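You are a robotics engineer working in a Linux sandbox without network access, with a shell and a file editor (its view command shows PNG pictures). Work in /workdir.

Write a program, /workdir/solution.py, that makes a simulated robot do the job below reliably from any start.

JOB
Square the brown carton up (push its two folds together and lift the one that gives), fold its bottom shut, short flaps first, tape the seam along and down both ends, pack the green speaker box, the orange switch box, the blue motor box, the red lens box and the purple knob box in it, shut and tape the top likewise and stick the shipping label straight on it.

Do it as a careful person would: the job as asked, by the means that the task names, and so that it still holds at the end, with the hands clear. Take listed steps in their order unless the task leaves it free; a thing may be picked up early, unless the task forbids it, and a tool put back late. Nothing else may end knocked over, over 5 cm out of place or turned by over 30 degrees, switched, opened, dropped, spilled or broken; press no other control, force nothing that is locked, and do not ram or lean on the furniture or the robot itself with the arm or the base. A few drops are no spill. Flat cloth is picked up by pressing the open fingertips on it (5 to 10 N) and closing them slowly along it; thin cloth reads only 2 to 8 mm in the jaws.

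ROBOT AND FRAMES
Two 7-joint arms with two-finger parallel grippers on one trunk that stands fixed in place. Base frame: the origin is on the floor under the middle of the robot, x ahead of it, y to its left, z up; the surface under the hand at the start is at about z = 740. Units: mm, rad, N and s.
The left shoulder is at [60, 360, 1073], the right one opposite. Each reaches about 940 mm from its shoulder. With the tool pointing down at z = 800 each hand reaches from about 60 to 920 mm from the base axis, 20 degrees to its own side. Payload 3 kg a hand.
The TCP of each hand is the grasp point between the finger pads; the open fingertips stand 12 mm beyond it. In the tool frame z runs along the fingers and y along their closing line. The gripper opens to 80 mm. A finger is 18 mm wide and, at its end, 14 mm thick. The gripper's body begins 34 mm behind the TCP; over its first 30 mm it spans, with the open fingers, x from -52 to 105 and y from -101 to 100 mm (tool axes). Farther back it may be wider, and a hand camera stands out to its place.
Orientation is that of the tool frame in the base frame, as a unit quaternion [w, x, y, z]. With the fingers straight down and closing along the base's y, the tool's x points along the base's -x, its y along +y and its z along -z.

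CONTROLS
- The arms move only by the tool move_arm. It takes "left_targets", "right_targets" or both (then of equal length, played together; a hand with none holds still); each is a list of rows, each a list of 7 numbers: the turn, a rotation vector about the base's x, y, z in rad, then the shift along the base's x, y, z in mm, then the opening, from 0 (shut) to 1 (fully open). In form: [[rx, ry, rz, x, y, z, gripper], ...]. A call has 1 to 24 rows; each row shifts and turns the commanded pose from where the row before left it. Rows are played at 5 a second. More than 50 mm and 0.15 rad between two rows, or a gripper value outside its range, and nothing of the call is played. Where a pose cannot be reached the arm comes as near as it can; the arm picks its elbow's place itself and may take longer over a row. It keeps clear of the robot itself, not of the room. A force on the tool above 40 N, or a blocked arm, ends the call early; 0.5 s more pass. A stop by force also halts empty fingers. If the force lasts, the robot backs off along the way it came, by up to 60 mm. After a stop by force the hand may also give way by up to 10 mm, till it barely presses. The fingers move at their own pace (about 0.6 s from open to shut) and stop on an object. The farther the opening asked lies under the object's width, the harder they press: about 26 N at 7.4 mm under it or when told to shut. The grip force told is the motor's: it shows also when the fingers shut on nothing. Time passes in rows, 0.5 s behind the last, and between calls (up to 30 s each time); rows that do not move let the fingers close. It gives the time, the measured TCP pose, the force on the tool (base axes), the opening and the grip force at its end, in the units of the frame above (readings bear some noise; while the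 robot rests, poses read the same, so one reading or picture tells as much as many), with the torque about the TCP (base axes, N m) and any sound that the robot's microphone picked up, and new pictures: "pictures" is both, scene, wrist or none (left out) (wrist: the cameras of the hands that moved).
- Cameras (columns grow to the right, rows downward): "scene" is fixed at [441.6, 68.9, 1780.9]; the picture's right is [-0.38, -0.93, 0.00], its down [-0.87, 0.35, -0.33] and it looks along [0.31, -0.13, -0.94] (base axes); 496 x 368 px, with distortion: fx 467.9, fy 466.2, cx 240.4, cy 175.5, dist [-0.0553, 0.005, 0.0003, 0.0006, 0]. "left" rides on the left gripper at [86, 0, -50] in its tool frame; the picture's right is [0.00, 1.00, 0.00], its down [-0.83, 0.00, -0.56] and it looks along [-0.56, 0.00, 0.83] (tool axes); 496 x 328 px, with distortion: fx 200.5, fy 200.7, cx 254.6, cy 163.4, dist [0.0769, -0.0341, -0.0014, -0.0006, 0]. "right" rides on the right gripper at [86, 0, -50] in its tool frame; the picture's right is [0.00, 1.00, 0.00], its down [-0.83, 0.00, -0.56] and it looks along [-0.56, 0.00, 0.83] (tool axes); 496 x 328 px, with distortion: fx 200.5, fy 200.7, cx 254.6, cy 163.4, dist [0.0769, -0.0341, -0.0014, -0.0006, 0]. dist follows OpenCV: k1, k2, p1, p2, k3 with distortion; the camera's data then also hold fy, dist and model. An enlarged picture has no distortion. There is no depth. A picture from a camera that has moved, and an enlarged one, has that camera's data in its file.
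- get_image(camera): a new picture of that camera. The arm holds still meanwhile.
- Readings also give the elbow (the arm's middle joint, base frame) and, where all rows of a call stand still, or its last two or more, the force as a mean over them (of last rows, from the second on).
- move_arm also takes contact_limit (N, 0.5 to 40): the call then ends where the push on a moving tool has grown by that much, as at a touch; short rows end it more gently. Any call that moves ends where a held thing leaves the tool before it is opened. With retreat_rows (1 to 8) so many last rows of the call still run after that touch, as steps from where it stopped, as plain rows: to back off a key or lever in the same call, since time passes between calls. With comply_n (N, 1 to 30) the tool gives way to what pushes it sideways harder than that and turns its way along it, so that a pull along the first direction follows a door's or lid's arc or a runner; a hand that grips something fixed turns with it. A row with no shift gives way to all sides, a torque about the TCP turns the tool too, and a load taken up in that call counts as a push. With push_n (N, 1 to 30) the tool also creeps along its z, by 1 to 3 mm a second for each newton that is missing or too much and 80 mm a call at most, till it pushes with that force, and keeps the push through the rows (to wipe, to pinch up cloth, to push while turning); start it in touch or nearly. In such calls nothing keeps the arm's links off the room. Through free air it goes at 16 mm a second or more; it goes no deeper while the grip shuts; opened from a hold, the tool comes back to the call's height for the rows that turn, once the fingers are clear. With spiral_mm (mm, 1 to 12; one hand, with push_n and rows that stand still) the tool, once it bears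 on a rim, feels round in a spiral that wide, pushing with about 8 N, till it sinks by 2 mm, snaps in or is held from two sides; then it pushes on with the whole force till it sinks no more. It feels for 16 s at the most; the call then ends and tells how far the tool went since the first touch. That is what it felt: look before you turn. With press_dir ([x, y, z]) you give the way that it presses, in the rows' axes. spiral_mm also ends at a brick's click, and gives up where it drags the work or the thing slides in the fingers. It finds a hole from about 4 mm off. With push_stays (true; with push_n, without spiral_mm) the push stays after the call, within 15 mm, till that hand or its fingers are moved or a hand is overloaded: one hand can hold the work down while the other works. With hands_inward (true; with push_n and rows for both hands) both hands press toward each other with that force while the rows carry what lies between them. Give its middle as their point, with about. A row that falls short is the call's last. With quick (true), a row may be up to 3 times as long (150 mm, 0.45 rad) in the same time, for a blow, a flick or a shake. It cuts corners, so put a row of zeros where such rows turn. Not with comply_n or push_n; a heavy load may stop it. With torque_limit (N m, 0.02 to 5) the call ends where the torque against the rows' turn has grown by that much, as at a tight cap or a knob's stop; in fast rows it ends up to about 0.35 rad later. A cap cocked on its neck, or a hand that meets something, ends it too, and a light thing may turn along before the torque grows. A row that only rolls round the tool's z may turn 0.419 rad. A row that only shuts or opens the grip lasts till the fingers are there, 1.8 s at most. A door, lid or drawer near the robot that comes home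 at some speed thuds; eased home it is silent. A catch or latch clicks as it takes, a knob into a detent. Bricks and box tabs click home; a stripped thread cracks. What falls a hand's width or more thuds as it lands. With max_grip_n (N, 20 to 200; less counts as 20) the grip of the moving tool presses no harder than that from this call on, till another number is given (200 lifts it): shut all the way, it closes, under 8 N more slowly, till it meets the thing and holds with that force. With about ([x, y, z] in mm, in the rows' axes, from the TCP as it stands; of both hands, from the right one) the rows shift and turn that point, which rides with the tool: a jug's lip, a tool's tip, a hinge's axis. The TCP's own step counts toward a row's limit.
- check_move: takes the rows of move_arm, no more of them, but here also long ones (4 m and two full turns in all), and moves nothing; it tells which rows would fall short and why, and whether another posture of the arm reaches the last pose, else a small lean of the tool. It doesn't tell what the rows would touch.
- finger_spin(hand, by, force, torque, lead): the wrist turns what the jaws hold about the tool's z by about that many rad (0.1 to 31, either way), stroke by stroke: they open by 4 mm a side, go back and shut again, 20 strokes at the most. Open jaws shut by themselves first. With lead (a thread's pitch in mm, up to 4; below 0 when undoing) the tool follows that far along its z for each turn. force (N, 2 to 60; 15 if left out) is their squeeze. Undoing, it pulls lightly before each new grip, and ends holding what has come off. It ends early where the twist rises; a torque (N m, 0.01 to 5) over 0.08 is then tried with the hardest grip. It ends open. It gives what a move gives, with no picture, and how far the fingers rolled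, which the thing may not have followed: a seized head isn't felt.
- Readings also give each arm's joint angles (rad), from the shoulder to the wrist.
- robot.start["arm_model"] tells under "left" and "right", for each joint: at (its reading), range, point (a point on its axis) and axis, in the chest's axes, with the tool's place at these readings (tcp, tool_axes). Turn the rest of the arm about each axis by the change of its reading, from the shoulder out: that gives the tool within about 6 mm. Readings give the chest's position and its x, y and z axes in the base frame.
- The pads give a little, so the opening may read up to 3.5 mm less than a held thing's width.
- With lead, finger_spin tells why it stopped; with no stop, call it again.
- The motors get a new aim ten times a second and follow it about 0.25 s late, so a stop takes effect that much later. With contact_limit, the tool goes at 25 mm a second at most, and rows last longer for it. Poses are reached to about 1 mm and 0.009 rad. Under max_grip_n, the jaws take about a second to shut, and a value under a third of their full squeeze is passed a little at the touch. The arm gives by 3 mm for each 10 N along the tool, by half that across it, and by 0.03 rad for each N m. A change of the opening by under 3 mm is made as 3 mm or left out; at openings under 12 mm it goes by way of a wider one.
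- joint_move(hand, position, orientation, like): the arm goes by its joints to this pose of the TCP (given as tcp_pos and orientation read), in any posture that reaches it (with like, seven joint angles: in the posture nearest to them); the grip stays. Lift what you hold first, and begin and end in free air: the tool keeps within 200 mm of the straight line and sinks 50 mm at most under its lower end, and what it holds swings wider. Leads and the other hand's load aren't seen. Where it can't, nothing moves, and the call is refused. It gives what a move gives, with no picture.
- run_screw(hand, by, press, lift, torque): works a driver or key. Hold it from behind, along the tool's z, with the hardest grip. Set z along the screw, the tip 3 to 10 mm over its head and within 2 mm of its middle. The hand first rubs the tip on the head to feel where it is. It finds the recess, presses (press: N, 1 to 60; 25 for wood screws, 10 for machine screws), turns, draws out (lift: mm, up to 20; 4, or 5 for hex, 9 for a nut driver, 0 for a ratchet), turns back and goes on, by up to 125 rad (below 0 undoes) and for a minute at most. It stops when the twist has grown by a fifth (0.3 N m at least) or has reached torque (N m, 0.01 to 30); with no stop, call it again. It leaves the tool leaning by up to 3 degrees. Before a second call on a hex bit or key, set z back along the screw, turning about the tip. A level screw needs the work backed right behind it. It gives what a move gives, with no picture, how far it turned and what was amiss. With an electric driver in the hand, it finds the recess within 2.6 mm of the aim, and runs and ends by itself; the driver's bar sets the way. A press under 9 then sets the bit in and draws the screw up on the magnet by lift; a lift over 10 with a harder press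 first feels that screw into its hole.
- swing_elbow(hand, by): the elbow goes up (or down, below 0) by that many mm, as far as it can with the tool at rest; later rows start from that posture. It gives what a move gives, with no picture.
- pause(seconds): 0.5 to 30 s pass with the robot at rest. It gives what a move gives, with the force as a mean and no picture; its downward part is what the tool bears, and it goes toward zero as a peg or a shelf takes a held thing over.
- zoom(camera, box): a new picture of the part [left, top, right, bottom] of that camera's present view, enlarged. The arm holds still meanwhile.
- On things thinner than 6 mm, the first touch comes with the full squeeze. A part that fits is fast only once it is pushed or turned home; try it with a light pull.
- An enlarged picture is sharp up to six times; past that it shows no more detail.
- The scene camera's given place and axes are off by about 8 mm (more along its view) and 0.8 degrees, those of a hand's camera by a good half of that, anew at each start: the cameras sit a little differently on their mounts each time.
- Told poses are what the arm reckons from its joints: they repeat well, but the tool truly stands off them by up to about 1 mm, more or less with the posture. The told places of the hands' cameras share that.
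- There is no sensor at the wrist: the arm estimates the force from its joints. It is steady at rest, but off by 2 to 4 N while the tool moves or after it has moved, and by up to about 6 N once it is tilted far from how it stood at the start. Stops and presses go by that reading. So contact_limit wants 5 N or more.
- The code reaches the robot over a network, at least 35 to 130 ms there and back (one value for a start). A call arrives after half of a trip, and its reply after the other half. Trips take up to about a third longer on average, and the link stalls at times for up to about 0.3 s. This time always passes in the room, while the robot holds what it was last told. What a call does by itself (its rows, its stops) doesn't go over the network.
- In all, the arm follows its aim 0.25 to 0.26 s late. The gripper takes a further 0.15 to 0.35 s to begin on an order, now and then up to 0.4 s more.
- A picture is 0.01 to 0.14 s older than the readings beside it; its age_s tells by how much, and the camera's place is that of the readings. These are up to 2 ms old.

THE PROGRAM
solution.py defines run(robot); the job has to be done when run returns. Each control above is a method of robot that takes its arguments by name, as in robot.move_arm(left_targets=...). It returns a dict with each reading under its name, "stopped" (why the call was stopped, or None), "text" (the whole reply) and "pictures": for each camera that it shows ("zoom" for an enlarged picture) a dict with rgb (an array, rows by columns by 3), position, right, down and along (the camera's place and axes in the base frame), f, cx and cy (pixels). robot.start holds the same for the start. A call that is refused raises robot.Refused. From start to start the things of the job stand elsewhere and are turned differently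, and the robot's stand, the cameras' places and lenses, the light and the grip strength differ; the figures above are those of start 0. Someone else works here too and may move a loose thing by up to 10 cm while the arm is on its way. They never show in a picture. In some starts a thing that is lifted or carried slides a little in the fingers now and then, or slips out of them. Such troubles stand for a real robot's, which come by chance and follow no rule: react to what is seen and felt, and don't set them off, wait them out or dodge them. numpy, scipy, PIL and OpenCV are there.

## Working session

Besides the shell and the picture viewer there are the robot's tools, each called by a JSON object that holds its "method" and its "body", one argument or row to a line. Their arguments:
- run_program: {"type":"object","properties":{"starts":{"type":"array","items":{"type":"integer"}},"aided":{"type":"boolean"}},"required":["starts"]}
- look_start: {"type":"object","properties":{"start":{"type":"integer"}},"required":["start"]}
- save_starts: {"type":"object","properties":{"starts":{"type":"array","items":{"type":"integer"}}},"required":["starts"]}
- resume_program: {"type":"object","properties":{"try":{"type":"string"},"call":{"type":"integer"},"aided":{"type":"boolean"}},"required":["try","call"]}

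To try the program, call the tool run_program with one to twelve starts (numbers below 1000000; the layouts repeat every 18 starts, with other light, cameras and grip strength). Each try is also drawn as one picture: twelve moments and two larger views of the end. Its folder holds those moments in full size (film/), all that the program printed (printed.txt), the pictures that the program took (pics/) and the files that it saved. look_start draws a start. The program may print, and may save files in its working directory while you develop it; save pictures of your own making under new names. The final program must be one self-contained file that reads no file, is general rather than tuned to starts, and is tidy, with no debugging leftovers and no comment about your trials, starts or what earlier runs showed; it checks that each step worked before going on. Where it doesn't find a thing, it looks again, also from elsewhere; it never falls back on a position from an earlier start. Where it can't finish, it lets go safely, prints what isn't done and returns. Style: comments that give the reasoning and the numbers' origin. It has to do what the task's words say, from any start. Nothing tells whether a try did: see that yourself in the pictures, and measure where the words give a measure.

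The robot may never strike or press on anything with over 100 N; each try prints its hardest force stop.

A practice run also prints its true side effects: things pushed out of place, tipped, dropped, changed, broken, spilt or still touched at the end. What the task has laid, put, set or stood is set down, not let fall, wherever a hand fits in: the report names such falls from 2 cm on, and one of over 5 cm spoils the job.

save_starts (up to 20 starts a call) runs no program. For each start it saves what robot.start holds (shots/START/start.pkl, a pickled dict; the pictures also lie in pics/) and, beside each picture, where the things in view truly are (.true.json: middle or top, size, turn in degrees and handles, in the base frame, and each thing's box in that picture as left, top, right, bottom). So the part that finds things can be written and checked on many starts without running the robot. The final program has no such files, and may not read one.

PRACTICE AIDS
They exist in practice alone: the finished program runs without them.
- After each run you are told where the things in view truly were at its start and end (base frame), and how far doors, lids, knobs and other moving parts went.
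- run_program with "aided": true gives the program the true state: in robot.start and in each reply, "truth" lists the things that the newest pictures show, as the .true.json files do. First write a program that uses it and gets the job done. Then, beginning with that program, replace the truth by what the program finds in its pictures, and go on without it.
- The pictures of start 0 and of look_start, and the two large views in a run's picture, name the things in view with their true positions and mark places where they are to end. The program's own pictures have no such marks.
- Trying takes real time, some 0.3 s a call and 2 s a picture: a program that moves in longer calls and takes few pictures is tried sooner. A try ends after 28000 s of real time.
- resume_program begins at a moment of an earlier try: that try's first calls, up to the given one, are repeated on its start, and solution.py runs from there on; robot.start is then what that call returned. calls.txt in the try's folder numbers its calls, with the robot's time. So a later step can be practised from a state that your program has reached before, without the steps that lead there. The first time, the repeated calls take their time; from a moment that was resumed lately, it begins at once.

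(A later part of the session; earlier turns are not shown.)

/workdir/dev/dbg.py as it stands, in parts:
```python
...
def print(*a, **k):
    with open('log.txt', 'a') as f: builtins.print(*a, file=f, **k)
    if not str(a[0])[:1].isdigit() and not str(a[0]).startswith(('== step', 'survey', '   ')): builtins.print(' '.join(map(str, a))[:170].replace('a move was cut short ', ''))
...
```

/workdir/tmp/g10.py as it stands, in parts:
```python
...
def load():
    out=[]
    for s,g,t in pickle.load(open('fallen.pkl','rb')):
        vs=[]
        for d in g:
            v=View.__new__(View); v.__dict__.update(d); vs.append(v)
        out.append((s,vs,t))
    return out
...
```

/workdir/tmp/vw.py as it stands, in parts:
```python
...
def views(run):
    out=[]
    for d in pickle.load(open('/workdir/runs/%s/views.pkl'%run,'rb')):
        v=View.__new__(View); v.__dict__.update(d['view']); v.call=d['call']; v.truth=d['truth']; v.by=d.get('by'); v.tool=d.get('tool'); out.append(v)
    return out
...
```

```bash
cd /workdir; cat src/a_core.py; cat src/g_job.py; cat src/h_run.py
```

```text
"""Make up the carton, tape its bottom, pack the five boxes, tape its top and label it.

Things are found by the hands' cameras: the outline of a thing's known shape is laid on the edge of
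its colour in the pictures. Every step ends with a new look, and is done again from what that look
shows if it did not work. Job.steps lists the steps.

Lengths are in mm and angles in degrees, but joint angles in rad. The sizes of hand and arm are those
of the robot's description, the sizes of the things are their own measures, and the fingers' ways are
worked out from both. The arm gives by about 1 mm for 2 N, so a press is an aim that many mm into the card.
A list of joint angles is a posture from which the moves that follow stay inside the joints' ranges.
"""
import itertools

import cv2
import numpy as np
from scipy.ndimage import map_coordinates
from scipy.optimize import least_squares
from scipy.spatial.transform import Rotation

EX, EY, EZ = np.eye(3)
HANDS = ("left", "right")
SIDE = {"left": 1, "right": -1}
SHOULDER = {hand: np.array([60.0, 360.0 * SIDE[hand], 1073.0]) for hand in HANDS}
TABLE = 740.0   # the height of the surface under the hands
HOME_JOINTS = 0.1, 0.2, 0.05, 1.85, 0, 1.1, 0.25   # elbow up, fingers down, the wrist in the middle of its range


class Trouble(Exception):
    """Something did not go as planned."""


# ---------------------------------------------------------------- geometry

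def vec(*values):
    return np.array(values, float)


def level(point, z=0):
    """The point moved plumb to a height."""
    return vec(point[0], point[1], z)


def unit(v):
    return np.asarray(v, float) / np.linalg.norm(v)


def sind(deg):
    return np.sin(np.radians(deg))


def cosd(deg):
    return np.cos(np.radians(deg))


def heading(deg):
    """Level unit vector, so many degrees to the left of straight ahead."""
    return vec(cosd(deg), sind(deg), 0)


def bearing_of(v):
    return np.degrees(np.arctan2(v[1], v[0]))


def wrap(deg, period=360):
    """The same angle, as near to zero as it can be."""
    return (deg + period / 2) % period - period / 2


def turn(axis, deg):
    return Rotation.from_rotvec(unit(axis) * np.radians(deg)).as_matrix()


def tool(along, camera_side):
    """Tool axes with the fingers along one direction and the camera toward another."""
    z = unit(along)
    x = unit(camera_side - z * np.dot(camera_side, z))
    return np.column_stack([x, np.cross(z, x), z])


def upright(camera_side, pitch=0):
    """Fingers down, then swung toward the camera's side by pitch degrees."""
    return tool(-EZ * cosd(pitch) + camera_side * sind(pitch),
                camera_side * cosd(pitch) + EZ * sind(pitch))


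def placed(point, axes, part, grip=None):
    """The waypoint that puts a part of the tool (given in tool axes) on a point."""
    return point - axes @ part, axes, grip


def wrist_from_shoulder(hand, point, axes):
    """The wrist lies 207 mm up the tool; the stretched arm takes it about 780 mm from the shoulder."""
    return point - axes[:, 2] * 207 - SHOULDER[hand]


def within_span(hand, point, axes):
    """The point, drawn level toward the shoulder as far as it takes to leave the arm 30 mm to spare."""
    arm = wrist_from_shoulder(hand, point, axes)
    return point - unit(level(arm)) * max(0, np.linalg.norm(arm[:2]) - np.sqrt(750 ** 2 - arm[2] ** 2))


def both(pose, *stops):
    """Waypoints for both hands from one rule, pose(hand, *stop)."""
    return {hand: [pose(hand, *stop) for stop in stops] for hand in HANDS}


# ---------------------------------------------------------------- the arms

class Arms:
    """Moves both hands through waypoints (position, axes, opening) and keeps the readings."""

    def __init__(self, robot):
        self.robot = robot
        self.reading = robot.start
        self.sounds = ""
        self.aim = {}
        self.grip = {}
        for hand in HANDS:
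            self.grip[hand] = min(1.0, self.width(hand) / 80)
            self.aim[hand] = (self.position(hand), self.axes(hand))

    def call(self, control, **arguments):
        try:
            reply = getattr(self.robot, control)(**arguments)
        except self.robot.Refused as refusal:
            raise Trouble("the robot refused: %s" % refusal)
        return self.note(reply)

    def note(self, reply):
        if "left_tcp_pos" in reply:
            self.reading = reply
        self.sounds += "".join(line for line in reply["text"].split("\n") if line.startswith("heard"))
        return reply

    def position(self, hand):
        return vec(*self.reading[hand + "_tcp_pos"])

    def axes(self, hand):
        w, x, y, z = self.reading[hand + "_orientation"]
        return Rotation.from_quat([x, y, z, w]).as_matrix()

    def force(self, hand):
        return vec(*(self.reading.get(hand + "_mean force") or self.reading[hand + "_contact_force"]))

    def width(self, hand):
        return self.reading[hand + "_grip_width"]

    def holds(self, hand, least):
        """Whether the jaws are shut on something at least that thick."""
        return self.grip[hand] == 0 and self.width(hand) > least

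    def move(self, left=None, right=None, step=45, swing=0.14, may_stop=False, **options):
        """Play waypoints, both hands in step. None in a waypoint keeps what was.
        step (mm) and swing (rad) are the most for one row of 0.2 s; the robot allows 50 and 0.15, and 24 rows a call.
        Returns False if a touch or the arm's reach ended the move, where that is allowed."""
        ways = {hand: way for hand, way in zip(HANDS, (left, right)) if way}
        rows = {hand: [] for hand in ways}
        for k in range(max(map(len, ways.values()))):
            legs = {}
            for hand, way in ways.items():
                point, axes, grip = (tuple(way[k]) + (None,))[:3] if k < len(way) else (None,) * 3
                old_point, old_axes = self.aim[hand]
                point = old_point if point is None else point
                axes = old_axes if axes is None else axes
                if grip is not None:
                    self.grip[hand] = grip
                legs[hand] = np.r_[Rotation.from_matrix(axes @ old_axes.T).as_rotvec(), point - old_point]
                self.aim[hand] = (point, axes)
            count = max(1, *(int(np.ceil(max(np.linalg.norm(leg[:3]) / swing, np.linalg.norm(leg[3:]) / step)))
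                             for leg in legs.values()))
            for hand, leg in legs.items():
                rows[hand] += [(leg / count).tolist() + [float(self.grip[hand])]] * count
        for first in range(0, len(rows[hand]), 24):
            targets = {hand + "_targets": rows[hand][first:first + 24] for hand in rows}
            if not self.went_through(self.call("move_arm", pictures="none", **targets, **options), ways, may_stop):
                return False
        return True

    def went_through(self, reply, hands, may_stop=False):
        """Whether a move ran to its end. If not, the next one begins where the hands truly are."""
        if not reply["stopped"] and "out of reach" not in reply["text"]:
            return True
        for hand in hands:
            self.aim[hand] = (self.position(hand), self.axes(hand))
        if not may_stop:
            raise Trouble("a move was cut short (%s)" % (reply["stopped"] or "out of reach"))
        return False

    def one(self, hand, *way, **options):
        return self.move(**{hand: way}, **options)

    def shift(self, hand, by, grip=None, **options):
        return self.one(hand, (self.aim[hand][0] + by, None, grip), **options)

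    def set_grip(self, hand, grip):
        """Two more rows at rest give the fingers their 0.6 s."""
        self.one(hand, (None, None, grip), (None, None), (None, None))

    def rest(self, seconds=0.5):
        self.call("pause", seconds=seconds)

    def posture(self, hand, point, axes, joints, may_stop=False):
        """Go by the joints into a known posture: the elbow drifts in straight moves.
        A great change that is refused, as the hand would dip on the way, is made in thirds."""
        x, y, z, w = Rotation.from_matrix(axes).as_quat().tolist()
        first = vec(*self.reading[hand + "_joint angles"])
        for parts in ((1,), (0.33, 0.67, 1)):
            try:
                for part in parts:
                    reply = self.robot.joint_move(hand=hand, position=point.tolist(), orientation=[w, x, y, z],
                                                  like=(first + (joints - first) * part).tolist())
                    self.aim[hand] = (point, axes)
                    if not self.went_through(self.note(reply), [hand], may_stop):
                        return False
                return True
            except self.robot.Refused:
                continue
        if not may_stop:
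            raise Trouble("the %s arm finds no way" % hand)
        return False

    def rise(self, hand, height, grip=None):
        """Go up to a height, if the hand is not above it already."""
        point, axes = self.aim[hand]
        if point[2] < height - 1:
            self.one(hand, (within_span(hand, level(point, height), axes), axes), may_stop=True)
        if grip not in (None, self.grip[hand]):
            self.one(hand, (None, None, grip))

    def home(self, *hands):
        """Raise the hands, unwind their wrists and bring them to the robot's sides, elbows up."""
        for hand in hands:
            self.rise(hand, 1000)
            point, axes = self.aim[hand]
            place = vec(670, 300 * SIDE[hand], 1060)
            roll = np.degrees(self.reading[hand + "_joint angles"][6] - HOME_JOINTS[6]) * SIDE[hand]
            self.one(hand, *[(point + (place - point) * part, axes @ turn(EZ, roll * part)) for part in (0.33, 0.67, 1)],
                     (place, upright(-EX)), may_stop=True)
            self.posture(hand, place, upright(-EX), HOME_JOINTS, may_stop=True)

    def draw_back(self):
        """Set down what is held, take the hands out along their fingers and bring them home.
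        Boxes and the gun are over 15 mm thick and card over 1.5 mm; the label stays in the jaws."""
        for hand in HANDS:
            if self.holds(hand, 15):
                self.one(hand, (level(self.aim[hand][0], TABLE + 30), None), step=10, contact_limit=10, may_stop=True)
            if self.holds(hand, 1.5):
                self.set_grip(hand, min(1.0, (self.width(hand) + 16) / 80))
            if self.aim[hand][0][2] < 1000:
                self.shift(hand, self.aim[hand][1][:, 2] * -50 + EZ * 10, step=12, may_stop=True)
        for hand in HANDS:
            self.rise(hand, 1000)
        # The hand that is further over on its own side makes way for the other.
        self.home(*sorted(HANDS, key=lambda hand: -SIDE[hand] * self.aim[hand][0][1]))


# ---------------------------------------------------------------- the job

class Job:
    """The steps of the job, and what is known of the things."""

    def __init__(self, robot):
        self.arms = Arms(robot)
        self.eyes = Eyes(self.arms)
        self.boxes, self.bare, self.views, self.flaws = {}, FLOOR_PLACES, [], []
        self.spot = self.label = self.gun = self.flat = self.lying = self.carton = None

    def attempt(self, act):
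        """Do something; if it goes wrong, say so and get the hands clear."""
        try:
            act()
        except Trouble as trouble:
            print("Drawing back:", trouble)
            self.arms.draw_back()

    def until(self, done, act, goes=4):
        """Act and check, again and again. The check also finds out how things stand for the next go."""
        for _ in range(goes):
            self.attempt(act)
            if done():
                return True
        return False

    def must(self, done, act, complaint, goes=4):
        if not self.until(done, act, goes):
            raise Trouble(complaint)

    # ---- finding things

    def survey(self):
        """Find all the things, and choose the spot on which the carton is worked on."""
        views = self.eyes.survey()
        left, right = views[0::2], views[1::2]

        def find(hand, finder, views, name, z):
            found, share = best_of(map(finder, views))
            # What the survey missed is sought from the middle of that hand's half of the table.
            return found if share > 0.6 else self.eyes.search(hand, finder, vec(750, 300 * SIDE[hand], z), name)[0]

        for colour in BOXES:
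            self.boxes[colour] = find("left", lambda view: find_box(view, colour), left[:2] + left[3:4],
                                      colour + " box", BOX_TOP)
        self.gun = find("right", find_gun, right[:2], "tape gun", GUN_LEVEL)
        self.label = find("right", find_label, right, "label", LABEL_LEVEL)
        # The carton is sought outward from the table's middle; it is looked at again before it is touched.
        self.flat = find_card([right[1], right[3], left[3]], flat_shape, vec(690, -40, -90))[0]
        # The gun's roll swings out 180 mm beyond the carton's middle and must clear the label's near end.
        self.spot = vec(np.clip(self.label[0] - 235, 630, 660), -5, 0); check('survey', self)

    def see(self, *cases):
        """Look at the carton. Gives which of the cases (shape, guess) fits it best, and with what numbers."""
        shape, guess = cases[0]
        middle = np.vstack(shape(guess)).mean(axis=0)
        for bearing, tilt, enough in ((65, 38, 0.7), (50, 42, 0.65), (80, 45, 0.55)):
            self.views = self.eyes.overview(middle, bearing, tilt)
            fits = [find_card(self.views, shape, guess) for shape, guess in cases]
            # The first case is the expected one, and wins a near tie.
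            case = int(np.argmax([share - 0.02 * (number > 0) for number, (_, share) in enumerate(fits)]))
            say(self.arms, 'see', case, fits[case][0], *['%.2f' % share for _, share in fits], angles())
            if fits[case][1] > enough:
                return case, fits[case][0]
        raise Trouble("the carton is not as it should be")

    def standing(self, flaps):
        """The case that the carton stands where it was, with its flaps at these angles."""
        return standing_shape(self.carton.foot), np.r_[self.carton.centre[:2], self.carton.seam, flaps]

    def stands(self, found):
        """Take note of the standing carton. It looks the same after half a turn: the nearer bearing is the true one."""
        seam = self.carton.seam + wrap(found[2] - self.carton.seam, 180)
        self.carton = Carton(found, seam, self.carton.foot, tuple(np.clip(found[3:], -110, 95)))
        return np.array(self.carton.flaps)

    def see_flaps(self, *guesses):
        """Find the standing carton. Gives the angles of its flaps: left, right, far and near."""
        return self.stands(self.see(*map(self.standing, guesses))[1])

    def has_moved(self, hand, flaps):
        """A glance with the idle hand while the other one works: is the carton still there?"""
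        found, share = find_card([self.eyes.view(hand)], *self.standing(flaps)); say(self.arms, 'glance', found, '%.2f' % share, angles())
< truncated lines 341-377 >
...ay

    def clear_the_spot(self):
        """Put aside the boxes that lie where the carton is to be worked on."""
        arms, carton, plan = self.arms, Carton(self.spot, SEAM, SHUT_END), []

        def blocked(colour, place):
            return any(overlap(place, (80, 55), self.boxes[other], (80, 55)) for other in self.boxes if other != colour)

        def park():
            colour, place = plan[0]
            self.take_box(colour)
            places = [self.boxes[colour]] if blocked(colour, place) else [place, self.boxes[colour]]
            self.boxes[colour] = set_box_down(arms, *places)
            if self.boxes[colour] is place:
                del plan[0]
            else:
                plan.clear()
                for other in self.boxes:
                    self.look_for_box(other)

        def clear():
            if not plan or blocked(*plan[0]):
                plan[:] = parking_moves(self.boxes, carton)
            return not plan

        arms.home(*HANDS)
        if not clear():
            self.must(clear, park, "the boxes could not be put aside", 14)

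    def look_in(self):
        """Look into the carton, and note where its floor is bare. A box comes to lie a fifth beyond its grasp point."""
        arms = self.arms
        if arms.aim["left"][0][1] > 150:   # the hand has drawn back
            self.see_flaps(self.carton.flaps)
            arms.home(*HANDS)
            over_box(arms, self.carton.centre)
        arms.one("left", in_carton(self.carton, (0, 990, 0)))
        view = self.eyes.view("left")
        self.bare = [place for place in FLOOR_PLACES if is_bare(view, self.carton, place[0] * 1.2, 54)]; say(arms, 'bare', self.bare)
        return view

    def pack_box(self, colour, tried):
        """Put one box in the carton, on which the right hand's camera keeps an eye."""
        arms = self.arms

        def put():
            arms.one("right", looking(self.carton.at(0, 0, 0), 85, 52, 500))
            self.take_box(colour)
            place = min(self.bare + TOP_PLACES, key=tried.count)
            try:
                arms.one("left", (level(arms.aim["left"][0], 950), None), in_carton(self.carton, place, 950))
                if self.has_moved("right", self.carton.flaps):
                    raise Trouble("the carton has moved")
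                tried.append(place)
                put_in(arms, self.carton, place)
            except Trouble:
                if arms.holds("left", 40):
                    arms.rise("left", 950)
                    set_box_down(arms, self.boxes[colour])
                raise

        def packed():
            view = self.look_in()
            if not is_packed(view, colour, self.carton):
                return False
            if is_bare(view, self.carton, 0, 30):
                self.attempt(lambda: widen_gap(arms, self.carton))
                self.look_in()
            return True

        self.must(packed, put, "the %s box could not be packed" % colour, 8)
        del self.boxes[colour]

    def pack(self):
        self.arms.home("right")
        tried = list(TOP_PLACES)   # so a bare place on the floor has two tries before a box goes on top
        for colour in BOXES:
            self.pack_box(colour, tried)
        self.see_flaps(self.carton.flaps)

    # ---- the carton

    def square(self):
        def act():
            for slides_left in (3, 2, 1, 0):
                self.arms.home(*HANDS)
                if np.all(abs(self.flat - FLAT_PLACE) < (12, 12, 4)) or not slides_left:
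                    return square_up(self.arms, self.flat)
                slide_flat(self.arms, self.flat)
                self.flat = self.see((flat_shape, FLAT_PLACE))[1]

        def squared():
            case, found = self.see((lying_shape(OPEN_END), np.r_[FLAT_PLACE[:2] - (0, 143), 0, 0]), (flat_shape, self.flat))
            if case:
                self.flat = found
            else:
                self.lying = found
            return not case and abs(found[3]) < 12

        self.flat = self.see((flat_shape, self.flat))[1]
        self.must(squared, act, "the carton could not be squared up")

    def stand(self, foot):
        """Stand the lying carton on its far end, which reaches foot mm from the walls' middle."""
        def act():
            self.arms.home("right")
            if self.lying is None:
                carry_by_flap(self.arms, self.carton, self.spot)
            else:
                stand_up(self.arms, self.lying, foot, self.spot)

        def stood():
            self.carton = Carton(self.spot, SEAM, foot)
            case, found = self.see(self.standing(STANDING), (lying_shape(foot), lain))
            self.lying = found if case else None
            if not case:
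                self.stands(found)
            return not case and not self.off_the_spot()

        lain = self.lying
        self.must(stood, act, "the carton could not be stood up")

    def shut(self, empty):
        """Fold the upper end shut. Short flaps go in as deep as there is room: to 148 degrees, or to 112 over the boxes.
        They come to rest at about 0.6 of that; a flap that stays at over 20 degrees has been folded."""
        def shorts_in():
            rest, longs = 88 if empty else 65, self.carton.flaps[2:]
            cases = [(left, right, *longs) for left in (rest, self.carton.flaps[0])
                     for right in (rest, self.carton.flaps[1])]
            return min(self.see_flaps(*cases)[:2]) > 20

        def longs_in():
            cases = [(80, 80, far, near) for far in (48, self.carton.flaps[2]) for near in (48, self.carton.flaps[3])]
            return min(self.see_flaps(*cases)[2:]) > 25

        self.must(shorts_in, lambda: fold_short_flaps(self.arms, self.carton, 148 if empty else 112),
                  "the short flaps do not stay in")
        if not empty:
            # Packing may have shifted the carton, and the far flap's tip is only just within reach.
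            self.turn_to(SEAM)
        self.must(longs_in, lambda: fold_long_flaps(self.arms, self.carton, empty), "the long flaps do not stay in")

    def turn_to(self, seam):
        """Turn the shut carton, stroke by stroke, and bring it to the spot."""
        def stroke():
            # Both arms reach round the carton while the line between the hands bears 50 to 147 degrees.
            missing = seam - self.carton.seam
            firsts = [first for first in self.carton.seam % 90 + vec(0, 90) if 45 < first < 147]
            first = min(firsts, key=lambda first: abs(first + missing - 105))
            self.carton = turn_carton(self.arms, self.carton, first, np.clip(first + missing, 50, 140), self.spot)

        def there():
            self.see_flaps(self.carton.flaps, (80, 80, 48, 48))
            return not self.off_the_spot(seam)

        if self.off_the_spot(seam):
            self.must(there, stroke, "the carton could not be turned", 7)
        self.carton = Carton(self.carton.centre, self.carton.seam % 180, self.carton.foot, self.carton.flaps)

    def look_for_gun(self):
        """Where the gun lies and which way up: its handle's middle, and its yaw, dip and roll."""
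        near, views = vec(self.carton.centre[0] + 70, (self.gun[1] - 340) / 2, GUN_LEVEL), []
        self.arms.home("right")

        def look(*stop):
            self.arms.one("right", looking(near, *stop), may_stop=True)
            views.append(self.eyes.view("right"))

        # Six numbers take three views. With each further view, a poorer fit will do.
        look(-10, 30, 520)
        look(35, 35, 400)
        for *stop, enough in ((-50, 35, 400, 0.5), (-5, 25, 380, 0.4), (-30, 50, 450, 0.3)):
            look(*stop)
            found, share = find_fallen_gun(views); say(self.arms, 'fallen', len(views), found, '%.2f' % share, true_fallen())
            if share > enough:
                return found
        raise Trouble("the tape gun is not to be seen")

    def put_gun_back(self):
        """Bring a gun that has fallen, or was set down on the way, back to its place.
        Each go takes it one stage nearer: from standing to lying, from plate up to plate down, and then home."""
        arms, way, free = self.arms, low_way(self.gun, self.carton)[::-1], self.carton.centre - EY * 375

        def act():
            yaw, upness = fallen[3] % 360, gun_frame(*fallen[3:])[2, 2]
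            if fallen[2] > TABLE + 130 and 90 < yaw < 150 and gun_frame(*fallen[3:])[2, 1] < -0.5:
                retake_gun(arms, fallen, self.carton)
                lay_gun_down(arms, within_reach(self.gun), self.carton); say(arms, 'retaken')
            elif abs(upness) < 0.55:
                topple_gun(arms, fallen, free); say(arms, 'toppled')
            elif upness > 0:
                slide_gun(arms, fallen, way, self.label); say(arms, 'slid')
            elif np.linalg.norm(level(fallen) - way[0][0]) > 80 or not 98 < yaw < 130 or upness > -0.95:
                slide_gun(arms, fallen, [(way[0][0], 112)], self.label); say(arms, 'slid free')
            else:
                turn_gun(arms, fallen, free + (140, 45, 0)); say(arms, 'turned')
            arms.rise("right", 960)

        def back():
            fallen[:] = self.look_for_gun()
            return any(lies_near(fallen, place, 20, 12) for place in (self.gun, within_reach(self.gun)))

        fallen = np.zeros(6)
        if not back():
            self.must(back, act, "the tape gun could not be put back", 8)

    def fetch_gun(self):
        """Take the gun. Where someone has moved it, that is its place from now on."""
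        try:
            gun = take_gun(self.arms, self.eyes, self.gun)
        except Trouble:
            self.arms.draw_back()
            found = self.look_for_gun()
            if lies_near(found, self.gun, 130, 35):
                self.gun = vec(*found[:2], wrap(found[3]))
            else:
                self.put_gun_back()
            raise
        if np.linalg.norm(level(gun - self.gun)) > 35:
            self.gun = gun
        return gun

    def tape_half(self):
        """Tape the right end and the right half of the seam."""
        arms = self.arms

        def act():
            self.turn_to(SEAM)
            hold_seam(arms, self.carton)
            if self.has_moved("right", SHUT):
                raise Trouble("the carton has moved")
            gun = self.fetch_gun()
            try:
                try:
                    lay_strip(arms, self.eyes, gun, self.carton)
                finally:
                    if arms.holds("right", 15):
                        lay_gun_down(arms, within_reach(self.gun), self.carton)
            except Trouble:
                arms.draw_back()
                self.put_gun_back()
                raise
            release_seam(arms, self.carton)

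        def taped():
            arms.home("right")
            arms.one("right", looking(self.carton.at(-70, 0, SHUT_END), 100, 50, 300))
            view = self.eyes.view("right")
            self.see_flaps(SHUT, (80, 80, 48, 48))
            return bare_spots([view] + self.views, self.carton) == 0

        if not self.until(taped, act, 9):
            if min(self.carton.flaps[2:]) < 75:
                raise Trouble("the tape does not hold")
            self.flaws.append("the tape has gaps")

    def tape(self):
        """No arm reaches round both ends with the gun, so two strips overlap in the middle of the seam."""
        self.tape_half()
        self.turn_to(SEAM - 180)
        self.tape_half()

    def turn_over(self):
        """Two quarter turns: the carton is laid on its side, and stood up again by an open flap."""
        def act():
            self.turn_to(90)
            tip_over(self.arms, self.carton)

        def lies():
            guess = np.r_[(self.spot + EX * 30)[:2], 0, 0]
            case, found = self.see((lying_shape(SHUT_END), guess), self.standing(SHUT))
            if case:
                self.stands(found)
            self.lying = found
            return not case

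        self.must(lies, act, "the carton could not be tipped over")
        self.stand(SHUT_END)

    def spread(self):
        self.must(lambda: max(self.see_flaps((-63, -63, -53, -53), self.carton.flaps)) < -40,
                  lambda: spread_flaps(self.arms, self.carton), "the top flaps do not stay out")

    def put_label(self):
        """Take the label from the feeder and stick it on. Only a label that lies flat shows its true size."""
        arms, top = self.arms, self.carton.at(0, 0, SHUT_END + 1)[2]

        def take():
            arms.home("right")
            self.label = self.eyes.search("right", find_label, level(self.label, LABEL_LEVEL), "label")[0]; say(arms, 'label', self.label, lab(arms, None))
            take_label(arms, self.label)

        def stick():
            if not arms.holds("right", LABEL_THICKNESS / 2):
                return press_label(arms, self.carton, LABEL_PRESSES)
            arms.one("left", looking(self.carton.at(0, 0, 0), -85, 52, 500))
            if self.has_moved("left", SHUT):
                self.see_flaps(SHUT)
            stick_label(arms, self.carton)

        def stuck():
            self.see_flaps(SHUT)
            found, share = best_of(find_label(view, top) for view in self.views); say(arms, 'end', found, share, lab(arms, None))
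            return share > 0.6 and abs(wrap(found[2] - self.carton.seam, 180)) < 8

        self.must(lambda: arms.holds("right", LABEL_THICKNESS / 2), take, "the label could not be taken")
        self.must(stuck, stick, "the label is not seen to lie flat and straight", 2)

    def steps(self):
        return [("find the things", self.survey),
                ("make room for the carton", self.clear_the_spot),
                ("square the carton up", self.square),
                ("stand it bottom up", lambda: self.stand(OPEN_END)),
                ("fold its bottom shut", lambda: self.shut(True)),
                ("tape its bottom", self.tape),
                ("turn it over", self.turn_over),
                ("spread its top flaps", self.spread),
                ("pack the five boxes", self.pack),
                ("fold its top shut", lambda: self.shut(False)),
                ("tape its top", self.tape),
                ("stick the label on", self.put_label)]


def run(robot):
    job = Job(robot)
    steps = job.steps()
    try:
        while steps:
            steps[0][1]()
            del steps[0]
    except Exception as trouble:   # whatever it is, the hands have to come away safely
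        print("Cannot go on:", trouble)
        print("Not done:", ", ".join(name for name, _ in steps))
    for flaw in job.flaws:
        print("Not as it should be:", flaw)
    try:
        job.arms.draw_back()
        job.arms.move(**{hand: [(None, None, 1.0)] for hand in HANDS})
    except Trouble as trouble:
        print("The hands could not be brought home:", trouble)
```

```bash
cd /workdir; ls runs | tail -30; d=$(ls -d runs/087*6021*); echo $d; ls $d; grep -n "Drawing\|in hand\|press \|fallen\|retaken\|toppled\|slid\|turned\|gun" $d/log.txt | cut -c1-220 | head -80
```

```text
080_start4030
081_start4028
082_start4028
083_start4028
084_start4028
085_start5007
085_start5008
085_start5009
085_start5010
085_start5011
085_start5012
085_start5014
085_start5015
085_start5017
085_start5019
085_start5020
085_start5021
086_start5011
087_start6012
087_start6013
087_start6014
087_start6016
087_start6019
087_start6020
087_start6021
087_start6022
087_start6024
087_start6026
087_start6027
087_start6029
runs/087_start6021
calls.txt
film
film.png
log.txt
pics
printed.txt
solution.py
states.pkl
views.pkl
2:survey label [ 948.5 -366.   -15.3] None gun [ 635.  -538.    10.4] None flat [683.6 -67.4 -77.4] {'green': array([624.9, 160.8,  39.9]), 'orange': array([858.6, 228.6,   2.5]), 'blue': array([718.1, 139.6,  92. ]), 'r
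8:Drawing back: the blue box has moved
32:126 slid L [ 3.  -7.1  8.8] R [  2.2 -10.8  17.9] 
52:209 gun L [ 0.2 -0.7 11.7] R [-1.2  0.   0.3]  [ 635.6 -538.1   10.8] 1.0 None [ 0.87  0.84 -1.4   1.99  1.41  1.11  1.62]
53:212 gun gripped L [ 1.2 -1.5 10.9] R [-1.1 -1.1  1.2]  21.9 [ 0.67  1.13 -1.01  1.93  1.86  0.84  1.55]
60:229 fallen L [ 1.2  0.7 -0.7] R [-0.4 -0.7  1. ]  3 [ 630.1 -539.9  768.1    9.    -0.7    3.4] 0.92 None
61:Drawing back: a move was cut short (stopped in row 4 (right hand): the held thing left the tool; the commanded pose is now the measured one)
66:255 gun L [ 1.2 -1.  10.7] R [-2.2  0.8  0.3]  [ 629.5 -539.7    9.3] 1.0 None [ 0.88  0.83 -1.41  2.01  1.41  1.09  1.63]
67:258 gun gripped L [ 1.6 -0.8 10.2] R [-1.2 -1.4  1.2]  21.9 [ 0.68  1.13 -1.01  1.95  1.87  0.84  1.56]
68:263 in hand 0.94 L [ 0.7 -0.2 10.5] R [-1.2 -1.5 -3.9]  
69:275 press 42 -8.5 L [-0.7  0.4 10.2] R [ 1.  -6.4 -1.1] heard: rip 1.856818730037587
70:279 press 25 -7.0 L [-0.2  0.4 10.2] R [ 0.3 -5.5 -2.9] heard: rip 1.0207522760220662
71:285 press 7 -8.5 L [-1.2  1.2  9.9] R [ 0.5 -5.5 -1.9] heard: rip 1.4523700600295806
72:287 in hand 0.94 L [ 1.1 -0.8  9.1] R [-0.5 -1.  -3.5]  
73:294 press -104 -2.5 L [ 1.1 -1.4  8.1] R [-1.4 -1.2  2.5] heard: rip -2.9
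89:377 gun L [ 0.6  0.4 11.8] R [-2.   0.2  1.3]  [ 631.7 -540.1   10. ] 1.0 None [ 0.88  0.84 -1.41  2.    1.42  1.1   1.63]
90:380 gun gripped L [ 0.9 -0.3 12.1] R [-2.  -2.2  1.5]  21.9 [ 0.67  1.13 -1.01  1.94  1.87  0.84  1.55]
91:385 in hand 0.94 L [ 0.5  0.1 12.4] R [-1.1 -1.6 -3.3]  
92:402 press 42 -16.0 L [ 0.7 -0.2 12.4] R [ 1.2 -4.6  2.6]  4.7366282968325955
93:407 press 25 -16.0 L [ 1.6 -0.5 11.2] R [-0.1 -4.   1.8]  1.9527477932341637
94:412 press 7 -16.0 L [ 0.7 -0.4 12.1] R [-0.1 -2.7 -3.1]  2.7608784148889116
95:414 in hand 0.46 L [ 0.3  0.  12.2] R [-2.4 -0.8 -3.1]  
102:434 fallen L [ 0.3  0.6 -0.3] R [-0.1 -1.2 -0.2]  3 [ 716.  -379.3  767.5   77.5   -0.5    2.8] 0.91 None
103:440 fallen gun gripped L [ 0.1  1.1 -0.1] R [-0.8  0.3  1.6]  21.9
104:443 slid L [-0.1  1.4 -0.7] R [-2.3  0.1 -1.4] 
105:453 fallen L [ 1.5  0.3 -0.4] R [-1.1 -0.5 -0.3]  3 [ 631.5 -539.2  767.4    9.5   -0.4    3.1] 0.90 None
106:Drawing back: a move was cut short (stopped in row 3 (right hand): the held thing left the tool; the commanded pose is now the measured one)
113:494 gun L [ 0.3 -1.1 11.8] R [-2.1 -1.   0.8]  [ 630.9 -539.     9.9] 1.0 None [ 0.87  0.84 -1.41  2.    1.42  1.1   1.63]
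114:497 gun gripped L [ 0.8 -1.2 11.8] R [-2.4 -1.8  1.6]  21.9 [ 0.67  1.13 -1.01  1.94  1.87  0.84  1.55]
115:502 in hand 0.94 L [ 1.2 -1.3 11.1] R [-1.9 -2.2 -3.8]  
116:512 press 42 -5.5 L [ 0.  -0.5 11.9] R [ 0.3 -5.3 -2.8] heard: rip 1.3384781676273882
117:518 press 25 -7.0 L [-1.2  0.2 12.2] R [ 1.8 -5.  -1.4] heard: rip 0.7065100454432016
118:522 press 7 -5.5 L [-1.1  0.2 11.9] R [ 0.9 -4.9 -2. ] heard: rip 0.616228885131175
119:524 in hand 0.94 L [ 0.4 -0.8 11.6] R [-1.5 -0.6 -2.6]  
120:531 press -104 -2.5 L [ 0.5 -0.7 11.8] R [-1.4 -3.1  1.5] heard: rip -2.9
180:779 gun L [ 1.8  1.  11.4] R [-2.6  0.   0.7]  [ 630.9 -541.5    9.9] 1.0 None [ 0.88  0.84 -1.42  2.    1.41  1.1   1.63]
181:782 gun gripped L [ 1.7  0.7 11.3] R [-0.6 -0.2  0.7]  21.9 [ 0.67  1.13 -1.01  1.94  1.86  0.84  1.55]
182:787 in hand 0.94 L [ 2.2  0.4 11. ] R [-0.9 -1.6 -3.3]  
183:799 press 42 -8.5 L [ 1.6  0.9 11.6] R [ 1.2 -6.4 -2.1] heard: rip 0.5817690009543552
184:804 press 25 -8.5 L [ 1.9  1.3 12. ] R [ 1.1 -7.1 -3.1] heard: rip 1.5210981469894573
185:809 press 7 -8.5 L [ 1.5  1.5 12.4] R [ 1.7 -4.9 -1.6] heard: rip 0.31341074722119466
186:811 in hand 0.94 L [ 1.8  1.1 12.1] R [-2.  -1.2 -4.1]  
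187:820 press -104 -5.5 L [2.  0.6 8.6] R [-2.4 -2.4  3.6] heard: rip -3.4
203:903 gun L [-0.6  0.8 13.6] R [-2.   0.2  0.9]  [ 628.4 -541.3   10. ] 1.0 None [ 0.88  0.84 -1.42  2.    1.42  1.1   1.63]
204:906 gun gripped L [ 0.6  0.2 12.8] R [-1.2 -0.1  2.1]  21.9 [ 0.68  1.12 -1.01  1.95  1.87  0.84  1.55]
205:911 in hand 0.93 L [ 0.3  0.6 13.4] R [-2.5 -0.6 -2.7]  
206:921 press 42 -5.5 L [ 0.9  0.4 12.4] R [ 0.6 -5.8 -2.7] heard: rip 0.9521301827082287
207:926 press 25 -5.5 L [ 0.6  0.4 12.7] R [-0.1 -5.5 -2.7] heard: rip 0.3014674215223756
208:931 press 7 -5.5 L [ 0.8  0.6 12.5] R [ 0.7 -5.2 -1.4] heard: rip 0.7775325128764901
209:933 in hand 0.94 L [ 0.6  0.5 12.9] R [-1.7 -0.8 -3.7]  
210:942 press -104 -5.5 L [ 1.3  0.1 12.4] R [-0.7 -1.   2.7] heard: rip -2.4
```

```bash
cd /workdir; sed -n 84,128p src/g_job.py; cat dev/final.py; cat dev/b.sh
```

```text
    def has_moved(self, hand, flaps):
        """A glance with the idle hand while the other one works: is the carton still there?"""
        found, share = find_card([self.eyes.view(hand)], *self.standing(flaps)); say(self.arms, 'glance', found, '%.2f' % share, angles())
        return share > 0.55 and np.linalg.norm(level(found) - self.carton.centre) > 15

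    def off_the_spot(self, seam=SEAM):
        return np.linalg.norm(self.carton.centre - self.spot) > 18 or abs(self.carton.seam - seam) > 6

    # ---- the boxes

    def look_for_box(self, colour):
        """Find a box anew, and note which others have moved. One that has fallen on a narrow side is laid flat."""
        for _ in range(3):
            near = level(self.boxes[colour], BOX_TOP)
            found, view = self.eyes.search("left", lambda view: find_box_any_way_up(view, colour), near, colour + " box")
            self.boxes[colour], height = found[:3], found[5]
            if height == BOX_SIZE[2]:
                break
            over_box(self.arms, found); say(self.arms, 'standing', colour, found, box_truth(colour))
            lay_box_flat(self.arms, found, height)
        for other in self.boxes:
            found, share = find_box(view, other)
            if share > 0.8 and 12 < np.linalg.norm(level(found - self.boxes[other])) < 150:
                self.boxes[other] = found; say(self.arms, 'moved', other, found, box_truth(other))
        return self.boxes[colour]

    def take_box(self, colour):
        """Grasp a box. One that is out of reach or hemmed in is first slid to where there is room."""
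        for slides_left in (3, 2, 1, 0):
            box = self.look_for_box(colour)
            if self.carton and self.carton.centre[1] > -60 and under_flaps(box, self.carton, 0):
                pull_aside(self.arms, self.carton, EY * (-100 - self.carton.centre[1]))
                raise Trouble("the %s box lay under the carton's flaps" % colour)
            way = way_to_room(box, [self.boxes[other] for other in self.boxes if other != colour], self.carton)[1]
            say(self.arms, colour, box, box_truth(colour), way)
            over_box(self.arms, box)
            if not way.any() or not slides_left:
                return grasp_box(self.arms, self.eyes, colour, box)
            slide_box(self.arms, box, way)
            self.boxes[colour] = box + way

    def clear_the_spot(self):
        """Put aside the boxes that lie where the carton is to be worked on."""
        arms, carton, plan = self.arms, Carton(self.spot, SEAM, SHUT_END), []

import re, ast, builtins, sys
s=''.join(open('/workdir/src/%s.py'%f).read() for f in ('a_core','b_eyes','c_carton','d_tape','e_boxes','f_label','g_job','h_run'))
s=re.sub(r'; (say|check)\(.*$','',s,flags=re.M)
s=re.sub(r'^ *(say|note_contrast)\(.*\n','',s,flags=re.M)
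open('/workdir/solution.py','w').write(s)
t=ast.parse(s)
defined=set(dir(builtins)); used={}
for n in ast.walk(t):
    if isinstance(n,(ast.FunctionDef,ast.ClassDef)): defined.add(n.name)
    elif isinstance(n,ast.arg): defined.add(n.arg)
    elif isinstance(n,ast.alias): defined.add((n.asname or n.name).split('.')[0])
    elif isinstance(n,ast.ExceptHandler) and n.name: defined.add(n.name)
    elif isinstance(n,ast.Name):
        if isinstance(n.ctx,ast.Load): used[n.id]=n.lineno
        else: defined.add(n.id)
    elif isinstance(n,ast.Attribute): used.setdefault('.'+n.attr,n.lineno)
print('undefined:',[(k,v) for k,v in used.items() if k[0]!='.' and k not in defined])
print('unused:',[k for k in defined-set(dir(builtins)) if k not in used and '.'+k not in used and not k.startswith('__')])
print(len(s.split('\n')),'lines; longest',max(map(len,s.split('\n'))),'; over 130:',sum(len(l)>130 for l in s.split('\n')))
print('words:',re.findall(r'(?i)\b(?:trials?|tries|starts?|runs?|truth|debug)\b',s))
#!/bin/bash
# b.sh "args of drive" -> dev build of solution.py
cd /workdir; printf '\n\ndef run(robot):\n    drive(robot, %s)\n' "$1" > tmp/run.py
dev/mk.sh src/a_core.py src/b_eyes.py src/c_carton.py src/d_tape.py src/e_boxes.py src/f_label.py src/g_job.py dev/dbg.py ${2} tmp/run.py
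```

```bash
cd /workdir; d=runs/087_start6021; sed -n 384,428p $d/calls.txt | cut -c1-260; sed -n 88,106p $d/log.txt | cut -c1-330; python3 - <<'E'
import pickle
v=pickle.load(open('/workdir/runs/087_start6021/views.pkl','rb'))
print(type(v),len(v)); 
x=v[0]; print(type(x), x if not hasattr(x,'keys') else x.keys())
E
cat tmp/vw.py
```

```text
384 739.8 s move_arm
385 739.9 s get_image
386 741.8 s move_arm
387 742.8 s move_arm
388 743.8 s move_arm
389 744.6 s move_arm
390 745.5 s move_arm
391 746.3 s move_arm
392 747.1 s move_arm
393 747.9 s move_arm
394 748.7 s move_arm
395 749.6 s move_arm
396 750.4 s move_arm
397 751.2 s move_arm
398 752.0 s move_arm
399 752.9 s move_arm
400 753.7 s move_arm
401 754.5 s move_arm
402 755.3 s move_arm
403 756.5 s move_arm
404 757.8 s move_arm
405 758.8 s move_arm
406 759.6 s move_arm
407 760.4 s move_arm
408 761.7 s move_arm
409 762.9 s move_arm
410 763.9 s move_arm
411 764.8 s move_arm
412 765.6 s move_arm
413 766.8 s move_arm
414 766.9 s get_image
415 767.8 s move_arm
416 769.6 s move_arm
417 775.1 s move_arm
418 776.5 s move_arm
419 778.1 s move_arm
420 779.7 s move_arm
421 780.7 s move_arm
422 782.1 s move_arm
423 786.5 s move_arm
424 789.8 s joint_move
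425 794.2 s move_arm
426 795.0 s joint_move
427 796.6 s move_arm
428 797.5 s joint_move
371 glance L [-0.2 -0.1 12.2] R [-0.4  0.8  0.8]  [661.3  -8.  116.8  90.   90.   88.   82.3] 0.83 
377 gun L [ 0.6  0.4 11.8] R [-2.   0.2  1.3]  [ 631.7 -540.1   10. ] 1.0 None [ 0.88  0.84 -1.41  2.    1.42  1.1   1.63]
380 gun gripped L [ 0.9 -0.3 12.1] R [-2.  -2.2  1.5]  21.9 [ 0.67  1.13 -1.01  1.94  1.87  0.84  1.55]
385 in hand 0.94 L [ 0.5  0.1 12.4] R [-1.1 -1.6 -3.3]  
402 press 42 -16.0 L [ 0.7 -0.2 12.4] R [ 1.2 -4.6  2.6]  4.7366282968325955
407 press 25 -16.0 L [ 1.6 -0.5 11.2] R [-0.1 -4.   1.8]  1.9527477932341637
412 press 7 -16.0 L [ 0.7 -0.4 12.1] R [-0.1 -2.7 -3.1]  2.7608784148889116
414 in hand 0.46 L [ 0.3  0.  12.2] R [-2.4 -0.8 -3.1]  
   ! 416 stopped in row 7 (right hand): the force on the tool passed its limit at 54 N (the readings are from after the []
      left [621.2  72.7 933.5] F [ 1.4 -0.5  1.6] T [-0.2  0.2 -0.2] q 0.16 0.33 0.31 2.13 1.65 0.41 0.96
      right [ 720.6 -354.3  947.8] F [-1.8 -2.4 -2.1] T [-0.1  0.1 -0.2] q 0.71 0.74 -1.0 2.11 2.25 1.5 -1.29
   ! 418 stopped in row 3 (right hand): the held thing left the tool; the commanded pose is now the measured one []
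      left [620.8  73.6 933.3] F [0.5 0.7 1.7] T [-0.1  0.  -0.2] q 0.16 0.33 0.31 2.13 1.65 0.41 0.96
      right [ 672.7 -444.6  804.4] F [-0.7  0.1  0.9] T [-0.  -0.   0.1] q 0.74 1.02 -1.06 1.95 1.63 1.15 1.02
434 fallen L [ 0.3  0.6 -0.3] R [-0.1 -1.2 -0.2]  3 [ 716.  -379.3  767.5   77.5   -0.5    2.8] 0.91 None
440 fallen gun gripped L [ 0.1  1.1 -0.1] R [-0.8  0.3  1.6]  21.9
443 slid L [-0.1  1.4 -0.7] R [-2.3  0.1 -1.4] 
453 fallen L [ 1.5  0.3 -0.4] R [-1.1 -0.5 -0.3]  3 [ 631.5 -539.2  767.4    9.5   -0.4    3.1] 0.90 None
Drawing back: a move was cut short (stopped in row 3 (right hand): the held thing left the tool; the commanded pose is now the measured one)
<class 'list'> 142
<class 'dict'> dict_keys(['call', 'view', 'truth', 'tool', 'by'])
import pickle,sys,time,numpy as np,cv2
for f in ('a_core','b_eyes','c_carton','d_tape','e_boxes','f_label'): exec(open('/workdir/src/%s.py'%f).read())
say=note_contrast=lambda *a:None
np.set_printoptions(precision=1,suppress=True,linewidth=200)
def views(run):
    out=[]
    for d in pickle.load(open('/workdir/runs/%s/views.pkl'%run,'rb')):
        v=View.__new__(View); v.__dict__.update(d['view']); v.call=d['call']; v.truth=d['truth']; v.by=d.get('by'); v.tool=d.get('tool'); out.append(v)
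    return out
def sheet(ims,cols,name='/workdir/tmp/m.png',sc=1):
    ims=[np.dstack([i]*3) if i.ndim==2 else i for i in ims]; ims=ims+[np.zeros_like(ims[0])]*(-len(ims)%cols)
    M=np.vstack([np.hstack(ims[i:i+cols]) for i in range(0,len(ims),cols)]).astype(np.uint8)
    cv2.imwrite(name,cv2.resize(M,None,fx=sc,fy=sc,interpolation=cv2.INTER_AREA if sc<1 else cv2.INTER_CUBIC)[:,:,::-1])
```

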